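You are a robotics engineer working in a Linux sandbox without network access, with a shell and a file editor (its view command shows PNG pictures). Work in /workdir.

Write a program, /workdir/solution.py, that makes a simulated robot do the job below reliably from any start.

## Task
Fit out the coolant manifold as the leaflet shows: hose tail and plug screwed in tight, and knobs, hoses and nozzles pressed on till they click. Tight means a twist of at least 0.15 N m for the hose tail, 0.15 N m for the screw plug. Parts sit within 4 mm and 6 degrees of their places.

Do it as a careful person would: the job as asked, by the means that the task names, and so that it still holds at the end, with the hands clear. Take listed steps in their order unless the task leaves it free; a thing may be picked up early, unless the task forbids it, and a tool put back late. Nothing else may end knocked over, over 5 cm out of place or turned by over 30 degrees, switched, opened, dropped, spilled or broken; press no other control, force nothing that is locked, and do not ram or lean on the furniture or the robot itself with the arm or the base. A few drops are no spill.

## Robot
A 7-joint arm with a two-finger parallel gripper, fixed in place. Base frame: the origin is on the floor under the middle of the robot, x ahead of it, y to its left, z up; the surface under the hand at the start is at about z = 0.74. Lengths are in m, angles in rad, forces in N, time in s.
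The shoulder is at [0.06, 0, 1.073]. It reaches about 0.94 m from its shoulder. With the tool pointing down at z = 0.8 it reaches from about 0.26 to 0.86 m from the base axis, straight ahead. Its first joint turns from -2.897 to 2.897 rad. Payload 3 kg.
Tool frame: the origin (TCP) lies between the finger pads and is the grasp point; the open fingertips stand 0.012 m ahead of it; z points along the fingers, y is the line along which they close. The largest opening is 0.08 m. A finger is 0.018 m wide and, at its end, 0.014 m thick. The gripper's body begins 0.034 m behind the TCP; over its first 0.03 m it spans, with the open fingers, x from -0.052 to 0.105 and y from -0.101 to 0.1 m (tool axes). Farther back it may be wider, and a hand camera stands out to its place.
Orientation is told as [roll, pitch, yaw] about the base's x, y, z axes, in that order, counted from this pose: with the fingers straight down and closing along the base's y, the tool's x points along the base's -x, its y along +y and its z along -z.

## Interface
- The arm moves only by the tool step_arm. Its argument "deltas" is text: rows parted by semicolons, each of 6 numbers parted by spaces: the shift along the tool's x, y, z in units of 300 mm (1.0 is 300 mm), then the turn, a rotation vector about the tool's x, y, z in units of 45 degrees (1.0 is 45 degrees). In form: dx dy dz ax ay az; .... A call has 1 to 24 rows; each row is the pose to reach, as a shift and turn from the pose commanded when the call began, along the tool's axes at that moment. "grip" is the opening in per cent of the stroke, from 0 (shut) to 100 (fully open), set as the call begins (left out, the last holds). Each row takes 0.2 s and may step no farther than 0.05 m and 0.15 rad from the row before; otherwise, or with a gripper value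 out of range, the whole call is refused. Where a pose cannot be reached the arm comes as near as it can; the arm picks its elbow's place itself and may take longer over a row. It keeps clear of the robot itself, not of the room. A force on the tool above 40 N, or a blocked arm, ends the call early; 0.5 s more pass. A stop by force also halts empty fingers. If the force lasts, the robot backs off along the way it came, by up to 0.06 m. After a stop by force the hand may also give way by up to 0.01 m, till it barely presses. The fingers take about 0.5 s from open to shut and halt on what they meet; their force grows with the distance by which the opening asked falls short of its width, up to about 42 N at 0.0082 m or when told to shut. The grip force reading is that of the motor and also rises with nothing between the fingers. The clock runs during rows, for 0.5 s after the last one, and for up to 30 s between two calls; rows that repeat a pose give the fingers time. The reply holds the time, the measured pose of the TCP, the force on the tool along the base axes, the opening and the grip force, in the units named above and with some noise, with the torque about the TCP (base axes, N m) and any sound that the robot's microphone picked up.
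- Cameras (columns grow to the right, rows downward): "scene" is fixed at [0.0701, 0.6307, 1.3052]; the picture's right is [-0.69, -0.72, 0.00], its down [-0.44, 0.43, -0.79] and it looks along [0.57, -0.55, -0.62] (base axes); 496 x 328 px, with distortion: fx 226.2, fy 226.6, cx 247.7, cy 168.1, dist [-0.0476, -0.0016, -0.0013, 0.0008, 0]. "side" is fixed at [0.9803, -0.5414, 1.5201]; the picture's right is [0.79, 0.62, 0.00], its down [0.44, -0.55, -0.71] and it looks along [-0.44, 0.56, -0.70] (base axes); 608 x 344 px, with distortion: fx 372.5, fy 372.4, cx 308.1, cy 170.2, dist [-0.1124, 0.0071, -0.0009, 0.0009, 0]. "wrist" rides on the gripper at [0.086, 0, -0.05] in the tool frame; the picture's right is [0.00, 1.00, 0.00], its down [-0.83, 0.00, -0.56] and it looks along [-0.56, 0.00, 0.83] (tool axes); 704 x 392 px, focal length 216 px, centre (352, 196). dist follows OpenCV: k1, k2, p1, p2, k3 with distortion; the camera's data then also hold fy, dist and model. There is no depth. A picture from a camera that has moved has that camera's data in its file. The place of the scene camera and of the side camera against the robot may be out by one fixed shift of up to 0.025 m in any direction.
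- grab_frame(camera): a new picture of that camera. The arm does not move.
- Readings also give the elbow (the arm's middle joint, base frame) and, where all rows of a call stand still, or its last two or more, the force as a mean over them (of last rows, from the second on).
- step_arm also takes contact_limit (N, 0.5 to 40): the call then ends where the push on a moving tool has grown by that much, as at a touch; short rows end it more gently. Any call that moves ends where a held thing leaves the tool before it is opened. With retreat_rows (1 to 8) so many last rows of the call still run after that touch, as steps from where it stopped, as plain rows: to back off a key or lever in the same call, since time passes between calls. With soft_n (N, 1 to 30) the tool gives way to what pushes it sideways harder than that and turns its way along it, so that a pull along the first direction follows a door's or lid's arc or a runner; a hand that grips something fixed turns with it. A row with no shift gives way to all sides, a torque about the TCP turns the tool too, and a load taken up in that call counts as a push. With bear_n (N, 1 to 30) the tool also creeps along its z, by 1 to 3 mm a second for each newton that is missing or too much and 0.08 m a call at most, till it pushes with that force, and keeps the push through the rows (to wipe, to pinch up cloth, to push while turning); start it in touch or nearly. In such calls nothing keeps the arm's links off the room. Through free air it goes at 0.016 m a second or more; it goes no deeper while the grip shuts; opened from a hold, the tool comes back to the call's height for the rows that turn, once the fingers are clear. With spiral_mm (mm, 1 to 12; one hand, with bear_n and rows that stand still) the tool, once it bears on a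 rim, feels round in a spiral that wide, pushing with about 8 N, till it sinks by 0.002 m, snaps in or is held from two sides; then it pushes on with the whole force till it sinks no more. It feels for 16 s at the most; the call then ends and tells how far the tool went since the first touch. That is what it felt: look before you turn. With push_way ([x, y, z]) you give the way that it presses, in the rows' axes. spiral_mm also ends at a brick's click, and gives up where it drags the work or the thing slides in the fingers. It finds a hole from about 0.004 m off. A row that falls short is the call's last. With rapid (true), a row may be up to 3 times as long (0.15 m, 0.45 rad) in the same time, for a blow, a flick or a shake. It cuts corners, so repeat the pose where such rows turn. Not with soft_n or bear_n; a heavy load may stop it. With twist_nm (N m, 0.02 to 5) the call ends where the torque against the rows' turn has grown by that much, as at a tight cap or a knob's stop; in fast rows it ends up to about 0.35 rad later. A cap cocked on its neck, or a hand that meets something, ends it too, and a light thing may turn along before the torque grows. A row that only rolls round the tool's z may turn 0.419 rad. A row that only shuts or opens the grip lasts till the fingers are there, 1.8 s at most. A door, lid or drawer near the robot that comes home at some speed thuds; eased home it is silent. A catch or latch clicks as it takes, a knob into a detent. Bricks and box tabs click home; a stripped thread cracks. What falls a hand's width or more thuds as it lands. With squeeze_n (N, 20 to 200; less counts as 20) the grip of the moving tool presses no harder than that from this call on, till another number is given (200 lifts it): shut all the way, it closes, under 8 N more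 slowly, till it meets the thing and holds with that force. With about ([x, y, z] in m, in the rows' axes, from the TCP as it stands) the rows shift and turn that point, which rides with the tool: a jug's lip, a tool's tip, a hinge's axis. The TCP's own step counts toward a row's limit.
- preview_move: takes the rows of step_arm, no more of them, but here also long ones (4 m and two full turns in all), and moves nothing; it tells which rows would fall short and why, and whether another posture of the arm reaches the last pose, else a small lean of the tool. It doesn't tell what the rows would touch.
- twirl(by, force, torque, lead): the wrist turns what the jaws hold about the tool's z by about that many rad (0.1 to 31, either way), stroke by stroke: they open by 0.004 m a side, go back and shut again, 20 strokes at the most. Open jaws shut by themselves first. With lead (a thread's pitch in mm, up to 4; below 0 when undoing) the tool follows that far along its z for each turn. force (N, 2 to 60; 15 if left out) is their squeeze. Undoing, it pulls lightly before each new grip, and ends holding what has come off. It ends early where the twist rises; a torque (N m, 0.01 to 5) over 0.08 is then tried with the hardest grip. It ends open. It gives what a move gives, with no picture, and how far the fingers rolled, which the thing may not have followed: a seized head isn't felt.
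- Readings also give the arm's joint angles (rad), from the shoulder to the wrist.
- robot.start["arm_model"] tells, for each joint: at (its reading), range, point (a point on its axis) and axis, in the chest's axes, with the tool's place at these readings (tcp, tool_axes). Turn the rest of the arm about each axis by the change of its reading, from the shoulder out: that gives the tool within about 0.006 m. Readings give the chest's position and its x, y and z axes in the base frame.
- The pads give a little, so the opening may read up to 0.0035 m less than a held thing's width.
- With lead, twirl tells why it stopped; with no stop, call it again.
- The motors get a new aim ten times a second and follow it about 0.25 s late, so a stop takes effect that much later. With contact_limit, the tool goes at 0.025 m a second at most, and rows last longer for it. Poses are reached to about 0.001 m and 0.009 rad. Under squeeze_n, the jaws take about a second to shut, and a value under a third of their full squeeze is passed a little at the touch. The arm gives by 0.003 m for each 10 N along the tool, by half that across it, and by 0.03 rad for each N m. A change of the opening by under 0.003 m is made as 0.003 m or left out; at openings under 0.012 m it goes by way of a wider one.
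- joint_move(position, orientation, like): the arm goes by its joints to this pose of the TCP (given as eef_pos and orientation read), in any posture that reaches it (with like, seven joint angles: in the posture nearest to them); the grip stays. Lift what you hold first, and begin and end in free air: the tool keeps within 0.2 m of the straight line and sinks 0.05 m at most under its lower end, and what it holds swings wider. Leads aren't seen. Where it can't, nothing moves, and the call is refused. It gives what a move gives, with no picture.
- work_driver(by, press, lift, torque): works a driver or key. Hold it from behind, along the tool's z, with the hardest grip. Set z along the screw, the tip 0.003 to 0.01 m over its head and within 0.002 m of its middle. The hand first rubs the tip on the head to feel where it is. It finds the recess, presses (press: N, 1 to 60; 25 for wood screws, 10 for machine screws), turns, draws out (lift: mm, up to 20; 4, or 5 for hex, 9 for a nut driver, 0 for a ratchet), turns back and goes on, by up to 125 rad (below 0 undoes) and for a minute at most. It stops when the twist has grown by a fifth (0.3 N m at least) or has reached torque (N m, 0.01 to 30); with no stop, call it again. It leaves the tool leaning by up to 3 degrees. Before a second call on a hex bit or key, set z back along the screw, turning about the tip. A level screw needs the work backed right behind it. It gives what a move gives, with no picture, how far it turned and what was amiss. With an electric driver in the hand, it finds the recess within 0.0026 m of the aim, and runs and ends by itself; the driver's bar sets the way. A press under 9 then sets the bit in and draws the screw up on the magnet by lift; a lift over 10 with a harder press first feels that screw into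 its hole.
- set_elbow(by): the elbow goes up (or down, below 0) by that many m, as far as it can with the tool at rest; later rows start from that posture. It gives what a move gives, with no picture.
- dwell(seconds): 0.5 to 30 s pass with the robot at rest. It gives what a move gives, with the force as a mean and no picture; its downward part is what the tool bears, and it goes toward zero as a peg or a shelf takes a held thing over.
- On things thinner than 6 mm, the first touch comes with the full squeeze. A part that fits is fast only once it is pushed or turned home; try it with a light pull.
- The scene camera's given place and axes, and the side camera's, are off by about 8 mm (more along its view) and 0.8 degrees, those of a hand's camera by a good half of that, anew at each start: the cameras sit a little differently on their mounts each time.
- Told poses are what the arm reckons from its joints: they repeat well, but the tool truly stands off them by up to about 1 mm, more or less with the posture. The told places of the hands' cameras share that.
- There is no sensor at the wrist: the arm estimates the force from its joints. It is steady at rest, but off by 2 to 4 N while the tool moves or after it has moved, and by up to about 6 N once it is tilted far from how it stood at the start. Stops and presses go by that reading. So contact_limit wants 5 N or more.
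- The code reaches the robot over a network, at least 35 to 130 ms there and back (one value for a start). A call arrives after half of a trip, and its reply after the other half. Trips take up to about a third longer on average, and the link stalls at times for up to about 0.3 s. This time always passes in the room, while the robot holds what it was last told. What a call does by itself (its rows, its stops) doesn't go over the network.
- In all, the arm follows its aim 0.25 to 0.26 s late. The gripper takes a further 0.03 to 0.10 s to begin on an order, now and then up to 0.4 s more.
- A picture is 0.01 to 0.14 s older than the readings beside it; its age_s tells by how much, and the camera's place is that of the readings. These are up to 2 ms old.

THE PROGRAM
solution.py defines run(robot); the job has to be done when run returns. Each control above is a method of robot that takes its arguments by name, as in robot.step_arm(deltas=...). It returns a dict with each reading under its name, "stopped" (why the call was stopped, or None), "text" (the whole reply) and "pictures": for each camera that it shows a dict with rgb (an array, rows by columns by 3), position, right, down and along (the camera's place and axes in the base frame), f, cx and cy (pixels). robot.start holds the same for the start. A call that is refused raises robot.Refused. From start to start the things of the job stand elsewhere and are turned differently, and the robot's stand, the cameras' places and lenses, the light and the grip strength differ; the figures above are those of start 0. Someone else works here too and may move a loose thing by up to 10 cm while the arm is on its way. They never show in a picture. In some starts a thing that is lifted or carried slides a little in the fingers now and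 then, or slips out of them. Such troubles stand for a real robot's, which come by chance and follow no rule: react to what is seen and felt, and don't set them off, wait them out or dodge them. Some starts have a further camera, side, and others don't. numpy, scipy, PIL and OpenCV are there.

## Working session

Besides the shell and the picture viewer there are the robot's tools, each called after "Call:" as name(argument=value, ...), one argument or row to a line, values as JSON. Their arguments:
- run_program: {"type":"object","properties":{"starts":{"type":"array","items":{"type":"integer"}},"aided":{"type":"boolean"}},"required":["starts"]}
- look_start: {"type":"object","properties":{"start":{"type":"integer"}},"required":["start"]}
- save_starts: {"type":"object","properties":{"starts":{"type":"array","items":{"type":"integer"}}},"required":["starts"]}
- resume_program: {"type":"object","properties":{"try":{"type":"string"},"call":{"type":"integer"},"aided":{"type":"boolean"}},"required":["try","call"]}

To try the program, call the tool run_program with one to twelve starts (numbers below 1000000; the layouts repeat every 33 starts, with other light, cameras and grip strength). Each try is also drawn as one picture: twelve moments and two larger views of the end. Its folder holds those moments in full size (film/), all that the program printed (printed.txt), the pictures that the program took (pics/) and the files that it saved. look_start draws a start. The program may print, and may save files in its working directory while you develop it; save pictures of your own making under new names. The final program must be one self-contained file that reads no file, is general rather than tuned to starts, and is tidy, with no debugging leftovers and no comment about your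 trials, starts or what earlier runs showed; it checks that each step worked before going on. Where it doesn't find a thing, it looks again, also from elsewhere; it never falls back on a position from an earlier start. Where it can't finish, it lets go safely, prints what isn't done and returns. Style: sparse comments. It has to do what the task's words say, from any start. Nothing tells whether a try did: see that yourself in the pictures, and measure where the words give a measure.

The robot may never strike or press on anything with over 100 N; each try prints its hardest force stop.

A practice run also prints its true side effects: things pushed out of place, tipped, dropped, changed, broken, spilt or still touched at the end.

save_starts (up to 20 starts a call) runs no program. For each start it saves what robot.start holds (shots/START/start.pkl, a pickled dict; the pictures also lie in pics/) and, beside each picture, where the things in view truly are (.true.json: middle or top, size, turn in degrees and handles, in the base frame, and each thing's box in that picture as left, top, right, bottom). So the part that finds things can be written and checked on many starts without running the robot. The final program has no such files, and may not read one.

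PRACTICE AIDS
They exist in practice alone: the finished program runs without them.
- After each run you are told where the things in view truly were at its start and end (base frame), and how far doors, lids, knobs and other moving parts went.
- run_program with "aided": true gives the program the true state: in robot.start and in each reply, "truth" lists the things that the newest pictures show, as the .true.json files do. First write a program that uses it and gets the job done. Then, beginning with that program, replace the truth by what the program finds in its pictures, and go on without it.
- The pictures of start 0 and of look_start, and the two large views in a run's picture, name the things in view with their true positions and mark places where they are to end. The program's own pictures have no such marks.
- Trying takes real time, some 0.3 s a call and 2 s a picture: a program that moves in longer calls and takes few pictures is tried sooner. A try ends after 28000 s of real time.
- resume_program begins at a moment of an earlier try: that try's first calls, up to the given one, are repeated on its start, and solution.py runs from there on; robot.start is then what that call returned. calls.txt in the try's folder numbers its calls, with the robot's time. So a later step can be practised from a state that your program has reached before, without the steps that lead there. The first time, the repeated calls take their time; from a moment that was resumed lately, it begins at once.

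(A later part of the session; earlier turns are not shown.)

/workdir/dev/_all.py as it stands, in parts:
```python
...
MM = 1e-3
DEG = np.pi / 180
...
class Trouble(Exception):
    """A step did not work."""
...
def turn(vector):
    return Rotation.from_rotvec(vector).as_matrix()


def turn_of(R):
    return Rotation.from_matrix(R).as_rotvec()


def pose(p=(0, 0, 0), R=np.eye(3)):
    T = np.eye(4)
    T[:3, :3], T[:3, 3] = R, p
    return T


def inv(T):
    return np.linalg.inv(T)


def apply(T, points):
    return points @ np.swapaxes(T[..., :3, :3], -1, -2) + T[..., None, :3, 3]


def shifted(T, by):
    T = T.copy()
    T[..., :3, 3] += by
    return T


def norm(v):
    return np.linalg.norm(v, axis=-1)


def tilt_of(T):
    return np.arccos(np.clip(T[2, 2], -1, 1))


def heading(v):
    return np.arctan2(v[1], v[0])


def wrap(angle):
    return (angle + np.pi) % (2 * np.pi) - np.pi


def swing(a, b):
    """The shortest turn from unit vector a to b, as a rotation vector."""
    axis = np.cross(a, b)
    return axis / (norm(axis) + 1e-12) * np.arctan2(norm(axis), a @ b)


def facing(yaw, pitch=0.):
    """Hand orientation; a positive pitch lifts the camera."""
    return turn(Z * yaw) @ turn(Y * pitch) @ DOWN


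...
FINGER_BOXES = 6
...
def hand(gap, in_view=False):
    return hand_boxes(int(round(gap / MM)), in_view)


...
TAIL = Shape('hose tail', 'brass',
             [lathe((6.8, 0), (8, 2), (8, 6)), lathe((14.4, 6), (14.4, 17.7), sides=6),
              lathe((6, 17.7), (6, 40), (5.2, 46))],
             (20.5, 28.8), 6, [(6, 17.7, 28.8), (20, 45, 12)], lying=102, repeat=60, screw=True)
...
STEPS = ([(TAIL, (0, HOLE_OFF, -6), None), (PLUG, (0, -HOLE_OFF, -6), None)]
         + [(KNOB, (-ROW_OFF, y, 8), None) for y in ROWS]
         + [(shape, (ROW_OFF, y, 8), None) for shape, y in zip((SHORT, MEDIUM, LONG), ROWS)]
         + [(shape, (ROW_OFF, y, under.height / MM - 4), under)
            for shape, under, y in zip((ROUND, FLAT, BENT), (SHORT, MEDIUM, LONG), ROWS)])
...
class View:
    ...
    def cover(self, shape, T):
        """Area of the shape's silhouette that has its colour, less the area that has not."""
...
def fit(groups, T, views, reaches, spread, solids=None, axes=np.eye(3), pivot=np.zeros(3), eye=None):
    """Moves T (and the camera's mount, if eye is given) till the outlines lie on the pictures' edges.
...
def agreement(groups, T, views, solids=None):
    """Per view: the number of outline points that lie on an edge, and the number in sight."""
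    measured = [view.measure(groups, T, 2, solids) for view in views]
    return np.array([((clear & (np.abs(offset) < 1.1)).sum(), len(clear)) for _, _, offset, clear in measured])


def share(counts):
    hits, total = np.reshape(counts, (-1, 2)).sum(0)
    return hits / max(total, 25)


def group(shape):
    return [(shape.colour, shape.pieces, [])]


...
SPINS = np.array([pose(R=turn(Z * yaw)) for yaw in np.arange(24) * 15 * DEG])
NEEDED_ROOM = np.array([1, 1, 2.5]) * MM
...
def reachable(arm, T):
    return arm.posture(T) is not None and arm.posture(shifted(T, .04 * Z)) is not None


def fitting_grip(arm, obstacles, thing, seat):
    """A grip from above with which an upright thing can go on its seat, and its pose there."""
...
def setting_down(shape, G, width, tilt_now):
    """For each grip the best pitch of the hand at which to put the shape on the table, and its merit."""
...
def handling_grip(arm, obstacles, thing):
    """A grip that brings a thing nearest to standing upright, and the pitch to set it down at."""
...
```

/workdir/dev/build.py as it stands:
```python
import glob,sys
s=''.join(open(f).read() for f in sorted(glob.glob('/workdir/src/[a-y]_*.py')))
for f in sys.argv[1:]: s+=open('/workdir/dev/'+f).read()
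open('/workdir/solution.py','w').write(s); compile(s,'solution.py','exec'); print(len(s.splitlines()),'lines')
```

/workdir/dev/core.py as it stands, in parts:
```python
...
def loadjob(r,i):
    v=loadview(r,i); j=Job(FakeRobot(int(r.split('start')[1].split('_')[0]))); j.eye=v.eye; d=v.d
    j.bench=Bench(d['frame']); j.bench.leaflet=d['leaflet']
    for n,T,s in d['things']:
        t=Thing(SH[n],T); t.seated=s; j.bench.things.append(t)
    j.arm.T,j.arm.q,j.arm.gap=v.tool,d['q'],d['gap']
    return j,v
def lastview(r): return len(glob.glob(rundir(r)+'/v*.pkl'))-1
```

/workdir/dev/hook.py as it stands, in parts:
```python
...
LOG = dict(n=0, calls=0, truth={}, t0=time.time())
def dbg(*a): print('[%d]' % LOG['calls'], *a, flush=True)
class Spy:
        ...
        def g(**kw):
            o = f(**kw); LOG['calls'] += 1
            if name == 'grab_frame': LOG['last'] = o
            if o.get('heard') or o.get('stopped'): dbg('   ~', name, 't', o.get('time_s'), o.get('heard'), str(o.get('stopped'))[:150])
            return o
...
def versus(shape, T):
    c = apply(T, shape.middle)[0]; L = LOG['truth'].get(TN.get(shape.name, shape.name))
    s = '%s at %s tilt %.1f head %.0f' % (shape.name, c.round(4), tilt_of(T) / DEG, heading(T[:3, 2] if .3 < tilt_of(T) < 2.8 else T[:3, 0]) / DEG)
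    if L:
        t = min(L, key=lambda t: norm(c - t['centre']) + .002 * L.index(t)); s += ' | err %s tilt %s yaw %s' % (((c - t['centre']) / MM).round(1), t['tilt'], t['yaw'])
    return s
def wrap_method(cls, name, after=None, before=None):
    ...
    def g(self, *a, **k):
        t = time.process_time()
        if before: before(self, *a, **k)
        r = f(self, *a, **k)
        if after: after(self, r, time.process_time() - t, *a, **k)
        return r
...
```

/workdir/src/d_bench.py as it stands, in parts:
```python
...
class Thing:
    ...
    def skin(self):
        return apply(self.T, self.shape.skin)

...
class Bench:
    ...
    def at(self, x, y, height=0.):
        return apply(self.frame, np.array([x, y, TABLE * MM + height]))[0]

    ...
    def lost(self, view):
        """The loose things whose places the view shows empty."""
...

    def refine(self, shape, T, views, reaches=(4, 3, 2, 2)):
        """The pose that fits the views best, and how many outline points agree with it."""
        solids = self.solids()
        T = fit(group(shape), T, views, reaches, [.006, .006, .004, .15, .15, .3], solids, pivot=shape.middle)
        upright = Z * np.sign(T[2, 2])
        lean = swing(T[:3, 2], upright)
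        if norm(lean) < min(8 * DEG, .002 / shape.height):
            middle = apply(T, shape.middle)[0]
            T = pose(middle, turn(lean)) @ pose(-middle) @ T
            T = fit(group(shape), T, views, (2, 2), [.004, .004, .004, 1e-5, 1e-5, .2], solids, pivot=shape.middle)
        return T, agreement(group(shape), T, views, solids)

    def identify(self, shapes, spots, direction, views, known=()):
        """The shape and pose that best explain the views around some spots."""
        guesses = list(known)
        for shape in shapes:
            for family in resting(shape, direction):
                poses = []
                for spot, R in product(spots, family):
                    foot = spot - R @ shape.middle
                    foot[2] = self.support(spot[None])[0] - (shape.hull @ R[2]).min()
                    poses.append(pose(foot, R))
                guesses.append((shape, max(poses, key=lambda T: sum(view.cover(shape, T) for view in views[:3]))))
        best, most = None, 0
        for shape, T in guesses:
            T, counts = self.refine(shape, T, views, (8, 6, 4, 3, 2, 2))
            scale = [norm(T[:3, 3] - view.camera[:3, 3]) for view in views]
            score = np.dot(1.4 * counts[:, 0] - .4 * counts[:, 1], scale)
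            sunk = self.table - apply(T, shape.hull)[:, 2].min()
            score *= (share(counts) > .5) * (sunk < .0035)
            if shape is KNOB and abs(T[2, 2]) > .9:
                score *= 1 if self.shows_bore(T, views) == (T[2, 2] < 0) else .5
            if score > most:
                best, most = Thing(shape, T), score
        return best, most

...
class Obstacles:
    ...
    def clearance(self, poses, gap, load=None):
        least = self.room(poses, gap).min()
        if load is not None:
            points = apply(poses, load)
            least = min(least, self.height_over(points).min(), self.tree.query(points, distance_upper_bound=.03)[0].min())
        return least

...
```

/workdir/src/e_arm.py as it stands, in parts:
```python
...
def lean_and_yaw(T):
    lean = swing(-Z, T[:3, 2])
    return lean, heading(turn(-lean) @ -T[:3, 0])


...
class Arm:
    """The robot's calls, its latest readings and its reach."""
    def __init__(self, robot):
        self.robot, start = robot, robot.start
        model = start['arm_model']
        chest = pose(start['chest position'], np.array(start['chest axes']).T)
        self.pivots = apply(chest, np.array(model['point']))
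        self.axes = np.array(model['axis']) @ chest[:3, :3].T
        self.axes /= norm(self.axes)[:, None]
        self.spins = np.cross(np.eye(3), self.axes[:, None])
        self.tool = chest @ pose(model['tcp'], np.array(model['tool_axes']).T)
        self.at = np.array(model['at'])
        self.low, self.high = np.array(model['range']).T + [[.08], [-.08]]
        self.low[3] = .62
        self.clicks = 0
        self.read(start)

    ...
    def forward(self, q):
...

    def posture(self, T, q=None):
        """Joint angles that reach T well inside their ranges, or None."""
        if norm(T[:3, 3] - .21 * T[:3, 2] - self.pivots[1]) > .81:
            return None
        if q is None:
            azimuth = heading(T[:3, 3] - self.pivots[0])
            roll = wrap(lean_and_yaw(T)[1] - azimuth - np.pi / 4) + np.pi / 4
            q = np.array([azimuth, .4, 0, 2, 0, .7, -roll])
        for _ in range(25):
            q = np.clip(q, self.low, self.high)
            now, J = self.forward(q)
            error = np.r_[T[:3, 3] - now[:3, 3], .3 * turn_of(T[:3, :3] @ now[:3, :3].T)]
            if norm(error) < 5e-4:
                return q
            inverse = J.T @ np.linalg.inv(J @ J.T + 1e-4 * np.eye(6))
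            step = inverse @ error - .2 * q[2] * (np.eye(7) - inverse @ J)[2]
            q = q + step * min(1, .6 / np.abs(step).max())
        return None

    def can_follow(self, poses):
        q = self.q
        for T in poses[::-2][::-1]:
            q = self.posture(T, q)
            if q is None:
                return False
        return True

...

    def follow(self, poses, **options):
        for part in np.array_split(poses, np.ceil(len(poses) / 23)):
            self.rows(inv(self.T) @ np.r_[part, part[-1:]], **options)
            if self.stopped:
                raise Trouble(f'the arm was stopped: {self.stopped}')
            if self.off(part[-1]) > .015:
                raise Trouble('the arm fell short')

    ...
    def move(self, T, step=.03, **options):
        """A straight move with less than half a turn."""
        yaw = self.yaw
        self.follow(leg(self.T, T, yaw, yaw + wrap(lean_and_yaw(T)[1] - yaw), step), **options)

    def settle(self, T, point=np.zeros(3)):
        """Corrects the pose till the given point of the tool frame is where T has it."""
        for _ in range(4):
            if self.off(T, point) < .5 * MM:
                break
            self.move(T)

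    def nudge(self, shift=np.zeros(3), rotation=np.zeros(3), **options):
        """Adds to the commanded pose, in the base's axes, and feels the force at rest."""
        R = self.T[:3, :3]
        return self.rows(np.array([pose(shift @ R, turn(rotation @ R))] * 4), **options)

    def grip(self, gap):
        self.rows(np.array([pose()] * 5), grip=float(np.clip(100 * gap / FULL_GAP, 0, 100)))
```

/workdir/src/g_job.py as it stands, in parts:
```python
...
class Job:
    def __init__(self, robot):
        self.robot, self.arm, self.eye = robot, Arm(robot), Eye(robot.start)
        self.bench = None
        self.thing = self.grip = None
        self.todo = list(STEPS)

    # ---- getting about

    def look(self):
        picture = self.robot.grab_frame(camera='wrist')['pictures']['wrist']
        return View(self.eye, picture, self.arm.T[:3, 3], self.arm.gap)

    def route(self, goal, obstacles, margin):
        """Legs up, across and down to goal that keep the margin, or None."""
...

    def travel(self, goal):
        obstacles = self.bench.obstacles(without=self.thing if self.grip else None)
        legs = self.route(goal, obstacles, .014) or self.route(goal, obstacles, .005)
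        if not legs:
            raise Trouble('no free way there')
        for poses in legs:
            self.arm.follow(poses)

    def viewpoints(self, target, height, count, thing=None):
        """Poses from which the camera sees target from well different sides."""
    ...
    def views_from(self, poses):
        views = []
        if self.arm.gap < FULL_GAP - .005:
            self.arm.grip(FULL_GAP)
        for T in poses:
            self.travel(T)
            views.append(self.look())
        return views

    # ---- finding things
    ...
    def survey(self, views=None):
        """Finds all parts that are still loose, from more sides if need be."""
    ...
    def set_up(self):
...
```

```bash
cd /workdir/src
python3 - <<'E'
s=open('e_arm.py').read()
s=s.replace("""        self.low, self.high = np.array(model['range']).T + [[.08], [-.08]]
        self.low[3] = .62
""","""        self.low, self.high = np.array(model['range']).T
        self.low[3] = .52
""")
a=s.index("    def posture(self"); b=s.index("    def can_follow")
s=s[:a]+'''    def solve(self, T, q, margin, centring):
        for _ in range(25):
            q = np.clip(q, self.low + margin, self.high - margin)
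            now, J = self.forward(q)
            error = np.r_[T[:3, 3] - now[:3, 3], .3 * turn_of(T[:3, :3] @ now[:3, :3].T)]
            if norm(error) < 5e-4:
                return q
            inverse = J.T @ np.linalg.inv(J @ J.T + 1e-4 * np.eye(6))
            step = inverse @ error - centring * q[2] * (np.eye(7) - inverse @ J)[2]
            q = q + step * min(1, .6 / np.abs(step).max())
        return None

    def posture(self, T):
        """Joint angles that reach T with the elbow up and well inside their ranges, or None."""
        if norm(T[:3, 3] - .21 * T[:3, 2] - self.pivots[1]) > .81:
            return None
        azimuth = heading(T[:3, 3] - self.pivots[0])
        roll = wrap(lean_and_yaw(T)[1] - azimuth - np.pi / 4) + np.pi / 4
        return self.solve(T, np.array([azimuth, .4, 0, 2, 0, .7, -roll]), .14, .5)

'''+s[b:]
s=s.replace("""            q = self.posture(T, q)
""","""            q = self.solve(T, q, .02, 0)
""")
s=s.replace("""    def follow(self, poses, **options):
        for part in np.array_split(poses, np.ceil(len(poses) / 23)):
            self.rows(inv(self.T) @ np.r_[part, part[-1:]], **options)
""","""    def follow(self, poses, **options):
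        for part in np.array_split(poses, np.ceil(len(poses) / 21)):
            self.rows(inv(self.T) @ np.r_[part, part[[-1] * 3]], **options)
""")
open('e_arm.py','w').write(s)

s=open('d_bench.py').read()
a=s.index("    def refine("); b=s.index("    def identify")
s=s[:a]+'''    def refine(self, shape, T, views, reaches=(4, 3, 2, 2), level=True):
        """The pose that fits the views best, and how many outline points agree with it."""
        solids, spin = self.solids(), .3 if shape.repeat else 1e-5
        T = fit(group(shape), T, views, reaches, [.005] * 3 + [.15, .15, spin], solids, T[:3, :3], shape.middle)
        lean = swing(T[:3, 2], Z * np.sign(T[2, 2]))
        if level and norm(lean) < min(8 * DEG, .002 / shape.height):
            middle = apply(T, shape.middle)[0]
            T = pose(middle, turn(lean)) @ pose(-middle) @ T
            T = fit(group(shape), T, views, (2, 2), [.004] * 3 + [1e-5, 1e-5, spin], solids, pivot=shape.middle)
        return T, agreement(group(shape), T, views, solids)

'''+s[b:]
open('d_bench.py','w').write(s)

s=open('g_job.py').read()
s=s.replace("""        for T in poses:
            self.travel(T)
            views.append(self.look())
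        return views
""","""        for T in poses:
            if self.go(T):
                views.append(self.look())
        return views
""")
s=s.replace("""    def travel(self, goal):
        obstacles = self.bench.obstacles(without=self.thing if self.grip else None)
        legs = self.route(goal, obstacles, .014) or self.route(goal, obstacles, .005)
        if not legs:
            raise Trouble('no free way there')
        for poses in legs:
            self.arm.follow(poses)
""","""    def go(self, goal):
        obstacles = self.bench.obstacles(without=self.thing if self.grip else None)
        legs = self.route(goal, obstacles, .014) or self.route(goal, obstacles, .005)
        for poses in legs or ():
            self.arm.follow(poses)
        return bool(legs)

    def travel(self, goal):
        if not self.go(goal):
            raise Trouble('there is no free way')
""")
s+='''
    def confirm(self, view):
        if self.bench.lost(view):
            self.stale = True
            raise Trouble('something has been moved')

    def inspect(self, thing):
        """Two near views of a thing."""
        height = .075 + thing.skin[:, 2].max() - thing.middle[2]
        views = self.views_from(self.viewpoints(thing.middle, height, 2, thing))
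        if len(views) < 2:
            views += self.views_from(self.viewpoints(thing.middle, height + .06, 3, thing))
        if len(views) < 2:
            raise Trouble(f'the {thing.shape.name} cannot be looked at')
        return views

    def locate(self, thing):
        """Measures where a loose thing is now; gives the views used."""
        views = self.inspect(thing)
        found, _ = self.bench.identify([thing.shape], [thing.middle], heading(thing.T[:3, 2]), views,
                                       known=[(thing.shape, thing.T)])
        if found:
            thing.T = found.T
        for view in views:
            self.confirm(view)
        if not found:
            self.stale = True
            raise Trouble(f'the {thing.shape.name} is not where it was')
        return views

    # ---- handling

    def pick(self, thing, grip, views):
        arm, shape = self.arm, thing.shape
        tips = apply(grip.T, hand(grip.opening).corners[:FINGER_BOXES].reshape(-1, 3))[:, 2].min()
        arm.grip(grip.opening)
        self.travel(shifted(grip.T, Z * (thing.skin[:, 2].max() + .018 - tips)))
        view = self.look()
        self.confirm(view)
        T, counts = self.bench.refine(shape, thing.T, views + [view])
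        shift = (apply(T, shape.middle)[0] - thing.middle) * (1, 1, 0)
        if norm(shift) > .003 or counts[-1, 0] < .35 * counts[-1, 1]:
            raise Trouble(f'the {shape.name} has shifted')
        goal = shifted(grip.T, shift)
        arm.settle(shifted(goal, Z * (arm.T[2, 3] - goal[2, 3])))
        arm.move(shifted(goal, .003 * Z), step=.005, contact_limit=9)
        arm.move(goal)
        arm.settle(goal)
        arm.grip(0)
        self.thing, self.grip = thing, grip
        grip.held = pose((inv(arm.T) @ goal)[:3, 3] * (1, 0, 1)) @ grip.held
        self.check_grip()
        arm.move(shifted(arm.T, .03 * Z), step=.01)
        self.look_in_hand()

    def holding(self):
        return self.grip is not None and max(.002, self.grip.width - .0075) < self.arm.gap < self.grip.width + .004

    def check_grip(self):
        if not self.holding():
            raise Trouble(f'the {self.thing.shape.name} is not in the hand')

    def look_in_hand(self):
        """Measures how the held thing sits between the fingers."""
        self.check_grip()
        shape, view = self.thing.shape, self.look()
        pivot = inv(self.grip.held)[:3, 3]
        spread = [.0015, .0004, .002, .012, .12, .012]
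        best, most = None, 0
        for tilt, slide in ((0, 0), (7, 0), (-7, 0), (0, 5), (18, 0), (-18, 0), (0, 10), (35, 0), (-35, 0)):
            T = shifted(view.tool @ pose(R=turn(Y * tilt * DEG)) @ self.grip.held, -slide * MM * Z)
            T = fit(group(shape), T, [view], (8, 6, 4, 3, 2, 2), spread, None, view.tool[:3, :3], pivot)
            score = share(agreement(group(shape), T, [view]))
            if score > most + .04:
                best, most = T, score
            if most > .8:
                break
        if most < .4:
            raise Trouble(f'the {shape.name} does not show in the hand')
        self.grip.held = inv(view.tool) @ best

    def feel_down(self, goal, point, limit, step=1.2 * MM):
        """Lowers the hand toward goal till it pushes with limit or a part clicks; keeps the push straight."""
        arm = self.arm
        target, clicks = apply(goal, point)[0], arm.clicks
        arm.nudge(-.5 * MM * Z)
        zero = arm.force
        for _ in range(60):
            load, error = arm.force - zero, target - apply(arm.T, point)[0]
            if load[2] > limit or arm.clicks > clicks or arm.stopped or error[2] > 2.5 * MM:
                break
            sideways = norm(load[:2])
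            shift = .3 * MM * load[:2] * max(1 - 1.2 / (sideways + 1e-9), 0) + .5 * error[:2] * (sideways < 2.5)
            rotation = turn_of(goal[:3, :3] @ arm.T[:3, :3].T)
            arm.nudge(np.r_[shift, -step * (1 + .4 * (load[2] > 4))], .5 * rotation * (norm(rotation) > .008))
        return zero

    def ease(self, zero):
        """Takes the load off the tool."""
        for _ in range(4):
            load = self.arm.force - zero
            if norm(load) < 2:
                break
            radial = self.arm.T[:3, 3] * (1, 1, 0) / norm(self.arm.T[:2, 3])
            self.arm.nudge(MM * (.35 * load + .1 * load[2] * Z + .15 * (load[2] * radial + load @ radial * Z)))

    def let_go(self):
        """Opens the fingers and lifts them off the thing."""
        arm, thing = self.arm, self.thing
        thing.T = arm.T @ self.grip.held
        opening, self.grip = arm.gap + .009, None
        arm.grip(opening)
        self.rise_from(thing)

    def rise_from(self, thing):
        arm = self.arm
        tips = apply(arm.T, hand(arm.gap).corners[:FINGER_BOXES].reshape(-1, 3))[:, 2].min()
        arm.move(shifted(arm.T, Z * max(thing.skin[:, 2].max() + .02 - tips, .02)), step=.01)

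    def put_down(self, pitch):
        """Sets the held thing on a free patch of the table, turned so that it is easy to take again."""
        arm, bench, shape = self.arm, self.bench, self.thing.shape
        obstacles = bench.obstacles(without=self.thing)

        def touching(spot, yaw):
            R = facing(heading(spot) + yaw, pitch)
            T = pose(R=R) @ self.grip.held
            foot = spot - apply(T, shape.middle)[0] * (1, 1, 0) - Z * apply(T, shape.hull)[:, 2].min()
            return pose(foot, R)

        spots = [bench.at(x, y) for x in (-.15, -.19, -.23) for y in np.arange(-.2, .21, .05)]
        spots.sort(key=lambda spot: abs(norm(spot[:2]) - .53) + .1 * norm(spot - arm.T[:3, 3])
                   - 3 * min(obstacles.tree.query(spot)[0], .12))
        top_ahead = (facing(0, pitch) @ self.grip.held[:3, 2])[0] > -.5
        yaws = np.array([90, 75, -90, -75, 0] if top_ahead else [-90, -75, -60, 90, 0]) * DEG
        for spot, yaw in ((spot, yaw) for yaw in yaws for spot in spots[:8]):
            goal = touching(spot, yaw)
            if (obstacles.room(goal[None], arm.gap + .009)[0, 1] > .02 and reachable(arm, goal)
                    and obstacles.clearance(shifted(goal, .03 * Z)[None], arm.gap) > .02
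                    and self.go(shifted(goal, .025 * Z))):
                break
        else:
            raise Trouble('there is no free place on the table')
        self.look_in_hand()
        pitches, merit = setting_down(shape, inv(self.grip.held)[None], np.array([self.grip.width]), np.pi)
        if np.isfinite(merit[0]):
            pitch = pitches[0]
        goal = touching(spot, yaw)
        lift = max(bench.table + .5 * MM - apply(goal, hand(arm.gap + .009).corners.reshape(-1, 3))[:, 2].min(), 0)
        arm.move(shifted(goal, .02 * Z))
        arm.move(shifted(goal, Z * (lift + .003)), step=.006)
        self.ease(self.feel_down(goal, np.zeros(3), 3, .8 * MM))
        self.let_go()

    # ---- fitting

    def bring_over(self, seat):
        """Holds the thing just over its seat; gives the hand's pose with the thing home, and its foot."""
        arm, shape = self.arm, self.thing.shape
        self.travel(shifted(seat @ inv(self.grip.held), Z * (shape.entry + .02)))
        planned = self.grip.held
        self.look_in_hand()
        goal, foot = seat @ inv(self.grip.held), self.grip.held[:3, 3]
        room = self.bench.obstacles(without=self.thing).room(np.array([goal, shifted(goal, Z * shape.entry)]), arm.gap + .008)
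        askew = norm(turn_of((planned @ inv(self.grip.held))[:3, :3]))
        if askew > 10 * DEG or norm(planned[:3, 3] - foot) > .004 + askew * shape.hold or (room < NEEDED_ROOM - 1.5 * MM).any():
            raise Trouble(f'the {shape.name} has slid in the fingers')
        arm.move(shifted(goal, Z * (shape.entry + .012)), step=.01)
        arm.settle(shifted(goal, Z * (shape.entry + .012)), foot)
        arm.move(shifted(goal, Z * (shape.entry + .002)), step=.005)
        return goal, foot

    def feel_round(self, zero):
        self.ease(zero)
        self.arm.nudge(bear_n=9, spiral_mm=4, push_way=list(-Z @ self.arm.T[:3, :3]))

    def screw_in(self, seat):
        arm, shape = self.arm, self.thing.shape
        goal, foot = self.bring_over(seat)
        zero = self.feel_down(goal, foot, 3.5, .8 * MM)
        self.feel_round(zero)
        self.thing.T = arm.T @ self.grip.held
        self.grip = None
        tight = False
        for _ in range(4):
            reply = arm.read(self.robot.twirl(by=10, force=20, torque=.3, lead=1.25))
            tight = 'twist' in str(reply['stopped'])
            if tight:
                break
        self.rise_from(self.thing)
        return tight

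    def press_on(self, seat):
        arm, shape = self.arm, self.thing.shape
        goal, foot = self.bring_over(seat)
        clicks = arm.clicks
        zero = self.feel_down(goal, foot, 9)
        if arm.clicks == clicks and apply(arm.T, foot)[0, 2] - seat[2, 3] > shape.entry - 3 * MM:
            self.feel_round(zero)
        if arm.clicks == clicks:
            self.feel_down(goal, foot, 36, zero=zero)
        self.ease(zero)
        self.let_go()
        return arm.clicks > clicks

    def sits_at(self, thing, seat):
        shape = thing.shape
        thing.T = seat @ pose(R=turn(Z * heading((inv(seat) @ thing.T)[:3, 0]) * (not shape.keyed)))
        views = self.inspect(thing)
        if shape is TAIL:
            thing.T = max(thing.T @ SPINS[:4], key=lambda T: sum(view.cover(shape, T) for view in views))
        thing.T, counts = self.bench.refine(shape, thing.T, views, (8, 6, 4, 3, 2, 2), level=False)
        off = inv(seat) @ thing.T
        return (share(counts) > .5 and norm(apply(off, shape.middle) - shape.middle)[0] < .003 and off[2, 3] < .002
                and tilt_of(off) < 5 * DEG and (not shape.keyed or abs(heading(off[:3, 0])) < 4 * DEG))

    def seat_of(self, foot, under):
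        seat = self.bench.frame @ pose(np.multiply(foot, MM))
        if under:
            hose = next(thing for thing in self.bench.things if thing.shape is under)
            seat[:3, 3] = apply(hose.T, (under.height - under.entry) * Z)[0]
        return seat

    def attempt(self, shape, seat):
        """One handling of a part; true once it is fitted."""
        bench = self.bench
        loose = [thing for thing in bench.things if thing.shape is shape and not thing.seated]
        if not loose:
            self.stale = True
            raise Trouble(f'the {shape.name} was not found')
        thing = min(loose, key=lambda thing: norm(thing.middle - seat[:3, 3]))
        views = self.locate(thing)
        obstacles = bench.obstacles(without=thing)
        plan = fitting_grip(self.arm, obstacles, thing, seat)
        if plan is None:
            plan = handling_grip(self.arm, obstacles, thing)
            if plan is None:
                raise Trouble(f'the {shape.name} cannot be gripped where it is')
            self.pick(thing, plan[0], views)
            self.put_down(plan[1])
            return False
        self.pick(thing, plan[0], views)
        fast = self.screw_in(plan[1]) if shape.screw else self.press_on(plan[1])
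        thing.seated = self.sits_at(thing, seat) and fast
        return thing.seated

    def recover(self):
        """Gets the hand empty and clear after trouble."""
        arm = self.arm
        if self.holding():
            arm.move(shifted(arm.T, .02 * Z), step=.01)
            self.look_in_hand()
            pitches, _ = setting_down(self.thing.shape, inv(self.grip.held)[None], np.array([self.grip.width]), np.pi)
            self.put_down(pitches[0])
            return
        if self.grip:
            self.grip, self.stale = None, True
            self.bench.things.remove(self.thing)
        arm.grip(max(arm.gap, .04))
        arm.move(shifted(arm.T, .04 * Z), step=.01)

    def work(self):
        self.set_up()
        while self.todo:
            shape, foot, under = self.todo[0]
            trouble = False
            for _ in range(12):
                try:
                    if trouble:
                        self.recover()
                        trouble = False
                    if self.stale:
                        self.survey()
                        self.stale = False
                    if self.attempt(shape, self.seat_of(foot, under)):
                        break
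                except Trouble as error:
                    print(error)
                    trouble = True
            else:
                return
            self.todo.pop(0)
            print(f'{shape.name} fitted')
'''
s=s.replace("""        self.todo = list(STEPS)
""","""        self.todo = list(STEPS)
        self.stale = False
""")
s=s.replace("""    def feel_down(self, goal, point, limit, step=1.2 * MM):""","""    def feel_down(self, goal, point, limit, step=1.2 * MM, zero=None):""")
s=s.replace("""        arm.nudge(-.5 * MM * Z)
        zero = arm.force
""","""        if zero is None:
            arm.nudge(-.5 * MM * Z)
            zero = arm.force
""")
open('g_job.py','w').write(s)
E
cd /workdir
cat >> dev/hook.py <<'E'
def posetxt(T): l, y = lean_and_yaw(T); return '%s yaw %.0f pitch %.0f roll %.0f' % (T[:3, 3], y / DEG, np.arcsin(T[2, 0]) / DEG, np.arcsin(T[2, 1]) / DEG)
def heldtxt(h): return 'foot %s axis %s' % ((h[:3, 3] / MM).round(1), (np.arcsin(h[:2, 2]) / DEG).round(1))
wrap_method(Job, 'locate', lambda s, r, t, th: dbg('locate', versus(th.shape, th.T), 'v', [v.n for v in r]))
wrap_method(Job, 'pick', before=lambda s, th, g, v: dbg('pick', posetxt(g.T), 'w %.1f open %.1f' % (g.width / MM, g.opening / MM), heldtxt(g.held), 'q3 %.2f' % s.arm.q[2]))
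def ih(s, r, t):
    T = s.arm.T @ s.grip.held; dbg('  inhand v%d' % (LOG['n'] - 1), heldtxt(s.grip.held), 'gap %.1f' % (s.arm.gap / MM), versus(s.thing.shape, T).split('|')[-1])
wrap_method(Job, 'look_in_hand', ih)
wrap_method(Job, 'put_down', before=lambda s, p: dbg('put_down pitch %.1f' % (p / DEG)))
wrap_method(Job, 'sits_at', lambda s, r, t, th, seat: dbg('sits', r, 'off', ((inv(seat) @ th.T)[:3, 3] / MM).round(1), versus(th.shape, th.T)))
wrap_method(Job, 'feel_round', lambda s, r, t, z: dbg('  spiral', s.arm.T[:3, 3], LOG['reply'].get('the tool went since the first touch')))
_read = Arm.read
def read(s, reply):
    LOG['reply'] = reply; r = _read(s, reply)
    if LOG.get('trace') is not None: LOG['trace'].append((s.T.copy(), s.force.copy()))
    if 'strokes' in reply: dbg('  twirl', posetxt(s.T), 'rolled', reply['fingers rolled'], 'strokes', reply['strokes'], 'T', s.torque)
    return r
Arm.read = read
def fd0(s, *a, **k): LOG['trace'] = []
def fd1(s, zero, t, goal, point, limit, *a, **k):
    tr, LOG['trace'] = LOG['trace'], None
    rows = ['%.1f,%.1f,%.1f:%.0f,%.0f,%.0f' % (*((apply(T, point) - apply(goal, point))[0] / MM), *(F - zero)) for T, F in tr]
    dbg('  feel %g n=%d' % (limit, len(tr)), ' '.join(rows[-LOG.get('show', 3):]))
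wrap_method(Job, 'feel_down', fd1, fd0)
E
cat > dev/x_full.py <<'E'
def run(robot):
    LOG['show'] = 30
    try: Job(Spy(robot)).work()
    except Exception: traceback.print_exc(file=__import__('sys').stdout)
    print('real %.0f s, %d calls, %d views' % (time.time() - LOG['t0'], LOG['calls'], LOG['n']))
E
python3 dev/build.py hook.py x_full.py
cat > /tmp/t.py <<'E'
import sys; sys.path.insert(0,'/workdir/dev')
from core import *
def posetxt(T): l, y = lean_and_yaw(T); return '%s yaw %.0f pitch %.0f roll %.0f' % (T[:3, 3], y / DEG, np.arcsin(T[2, 0]) / DEG, np.arcsin(T[2, 1]) / DEG)
for r in ('008_start0','008_start13','008_start14'):
    j,v=loadjob(r,lastview(r)); b=j.bench; print(r)
    for shape,foot,under in STEPS:
        seat=j.seat_of(foot,under); th=[t for t in b.things if t.shape is shape and not t.seated][0]; ob=b.obstacles(th); t=time.time()
        p=fitting_grip(j.arm,ob,th,seat)
        if p: g=p[0]; T=p[1]@inv(g.held); print(' ',shape.name,'FIT',posetxt(g.T),ob.room(g.T[None],g.opening)[0]*1000,'|',posetxt(T)[24:],ob.room(T[None],g.width+.008)[0]*1000,round(time.time()-t,1))
        else:
            p=handling_grip(j.arm,ob,th)
            if p: g=p[0]; print(' ',shape.name,'HANDLE',posetxt(g.T),g.width,ob.room(g.T[None],g.opening)[0]*1000,'down',p[1]/DEG,'tilt',tilt_of(pose(R=facing(0,p[1]))@g.held)/DEG,g.held[:3,3]*1000,round(time.time()-t,1))
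            else: print(' ',shape.name,'NONE')
        th.T=seat; th.seated=True
E
python3 /tmp/t.py
```

```text
1528 lines
008_start0
  hose tail HANDLE [ 0.767  -0.0044  0.7557] yaw -35 pitch -1 roll -0 0.012 [ 5.6864 39.1568  4.2353] down -2.5 tilt 102.5 [-32.0063   0.       2.8564] 3.9
  plug FIT [ 0.5602 -0.4138  0.7579] yaw 2 pitch 0 roll 0 [ 8.007  25.1619 24.3051] | ] yaw 75 pitch -0 roll -0 [ 2.      5.6195 34.0044] 0.2
  knob FIT [ 0.6553 -0.2497  0.7766] yaw -1 pitch -0 roll 0 [ 2.7116 12.8456 30.6116] | aw 0 pitch -0 roll 0 [10.5    10.3971 17.    ] 0.2
  knob FIT [ 0.6307 -0.3654  0.7768] yaw 58 pitch -0 roll 0 [ 2.8892  4.4841 32.3191] | aw 0 pitch -0 roll 0 [10.5     5.3852 17.9947] 0.1
  knob FIT [ 0.6809 -0.3315  0.777 ] yaw -2 pitch 0 roll 0 [ 3.1001 17.1001 45.2161] | ] yaw 0 pitch -0 roll 0 [10.5     5.3852 31.    ] 0.1
  short hose FIT [0.7053 0.236  0.81  ] yaw 92 pitch -6 roll -0 [35.2344  5.7548  6.3402] | aw 0 pitch -6 roll 0 [42.6277 24.3641 47.2673] 0.4
  medium hose FIT [0.7053 0.3662 0.8499] yaw 47 pitch 6 roll -0 [75.1592 26.5845  7.2461] | aw 0 pitch 6 roll 0 [82.6277 18.3508 49.7085] 0.3
  long hose FIT [0.7051 0.3013 0.89  ] yaw 4 pitch -0 roll 0 [116.1159  50.     142.7466] | ] yaw 0 pitch -0 roll 0 [123.5     18.3315  50.    ] 0.1
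  round nozzle FIT [0.6601 0.2427 0.7774] yaw -27 pitch -0 roll 0 [3.4523 6.416  8.8526] | aw 60 pitch -0 roll -0 [70.5     7.2124  7.8396] 0.1
  flat nozzle FIT [0.6302 0.301  0.8006] yaw 89 pitch -0 roll -0 [26.6571 20.7295 32.6777] | aw 90 pitch -0 roll -0 [133.5     15.0179  27.1327] 0.0
  bent nozzle FIT [0.6302 0.3659 0.7775] yaw 60 pitch 0 roll -0 [ 3.5697  6.002  44.0696] | ] yaw 60 pitch -0 roll -0 [150.5      7.7124  37.    ] 0.1
008_start13
  hose tail HANDLE [0.8712 0.1589 0.7551] yaw -162 pitch 18 roll 0 0.028800000000000003 [ 3.0919  5.3432 16.1065] down 17.5 tilt 102.49999999999999 [-13.6603   0.      -2.    ] 0.3
  plug FIT [0.6582 0.3504 0.758 ] yaw -30 pitch 0 roll -0 [ 4.7508  5.1753 22.6944] | aw 120 pitch 0 roll -0 [ 2.      5.6195 28.8026] 0.1
  knob FIT [0.6914 0.2606 0.777 ] yaw 75 pitch -0 roll 0 [ 3.1279  6.9278 31.3389] | aw 45 pitch -0 roll -0 [10.5    10.3971 17.    ] 0.1
  knob FIT [0.7739 0.1876 0.7767] yaw -76 pitch 0 roll -0 [ 2.9188  5.2439 31.8884] | aw 45 pitch -0 roll -0 [10.5     5.3852 17.9947] 0.1
  knob FIT [0.7416 0.2219 0.7759] yaw -1 pitch 0 roll 0 [ 2.0304  7.3033 42.5304] | aw 45 pitch -0 roll -0 [10.5     5.3852 31.    ] 0.1
  short hose FIT [0.402  0.665  0.8098] yaw 139 pitch -12 roll -0 [34.4249 14.0033 10.0077] | aw 45 pitch -12 roll -0 [41.9019 24.9165 44.3893] 0.4
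  medium hose FIT [0.3103 0.7566 0.8496] yaw 92 pitch 0 roll 0 [75.7272 24.979   3.9573] | aw 45 pitch -0 roll -0 [78.5138 18.3315 50.    ] 0.3
  long hose FIT [0.3561 0.7106 0.8896] yaw -0 pitch 0 roll -0 [115.7692  50.     162.2692] | aw 45 pitch -0 roll -0 [104.9154  18.3315  50.    ] 0.1
  round nozzle FIT [0.357  0.6339 0.7772] yaw 111 pitch -12 roll -0 [1.7747 3.7206 4.0849] | aw -15 pitch -12 roll 0 [47.4673  7.2678  9.8779] 0.4
  flat nozzle FIT [0.3033 0.6574 0.8006] yaw 135 pitch 0 roll -0 [26.789  20.8828 32.9141] | aw 135 pitch 0 roll -0 [88.0046 15.0179 27.1327] 0.0
  bent nozzle FIT [0.2573 0.7039 0.7774] yaw 105 pitch 0 roll -0 [ 3.6013  6.4626 44.1013] | aw 105 pitch -0 roll -0 [102.9516   7.7124  37.    ] 0.1
008_start14
  hose tail NONE
  plug HANDLE [0.9234 0.1286 0.757 ] yaw -166 pitch 35 roll 0 0.0258 [ 2.4042 14.2638  3.3025] down 35.0 tilt 180.0 [ 0.7358 -0.      0.3085] 0.9
  knob FIT [0.7436 0.2489 0.7789] yaw -2 pitch 0 roll 0 [ 3.229   5.7915 31.0276] | aw 45 pitch -0 roll -0 [10.5    10.3971 17.    ] 0.2
  knob FIT [0.8333 0.2285 0.7776] yaw 31 pitch -6 roll 0 [ 1.0668 15.3548 27.2536] | aw 45 pitch -6 roll -0 [ 9.6277  5.251  20.2218] 0.3
  knob FIT [0.7631 0.1967 0.7789] yaw -3 pitch 0 roll 0 [ 3.2014  5.5093 43.7014] | aw 45 pitch -0 roll -0 [10.5     5.3852 31.    ] 0.2
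  short hose FIT [0.4384 0.6291 0.812 ] yaw 138 pitch -12 roll -0 [34.7554 33.0304  9.9662] | aw 45 pitch -12 roll -0 [41.9019 24.9165 44.3893] 0.6
  medium hose FIT [0.3466 0.7212 0.8517] yaw 91 pitch 6 roll 0 [75.1473 26.5886  7.0668] | aw 45 pitch 6 roll -0 [82.6277 18.3508 49.7085] 0.3
  long hose FIT [0.3929 0.6752 0.8915] yaw 4 pitch 0 roll -0 [115.8183  50.     141.9727] | aw 45 pitch -0 roll -0 [123.5     18.3315  50.    ] 0.1
  round nozzle FIT [0.3852 0.5761 0.7795] yaw -32 pitch 0 roll -0 [3.7829 6.0923 9.5619] | aw 105 pitch -0 roll -0 [70.5     7.2124  7.8396] 0.1
  flat nozzle FIT [0.3395 0.622  0.8022] yaw 135 pitch -0 roll -0 [26.5653 20.6616 32.535 ] | aw 135 pitch 0 roll -0 [128.884   15.0179  27.1327] 0.0
  bent nozzle FIT [0.2933 0.668  0.7794] yaw 105 pitch 0 roll -0 [ 3.732   6.2035 44.232 ] | aw 105 pitch -0 roll -0 [120.8913   7.7124  37.    ] 0.1/workdir/dev/_all.py:976: RuntimeWarning: invalid value encountered in arccos
  merit = merit + progress - 3 * np.arccos(-poses[:, 2, 2])
```

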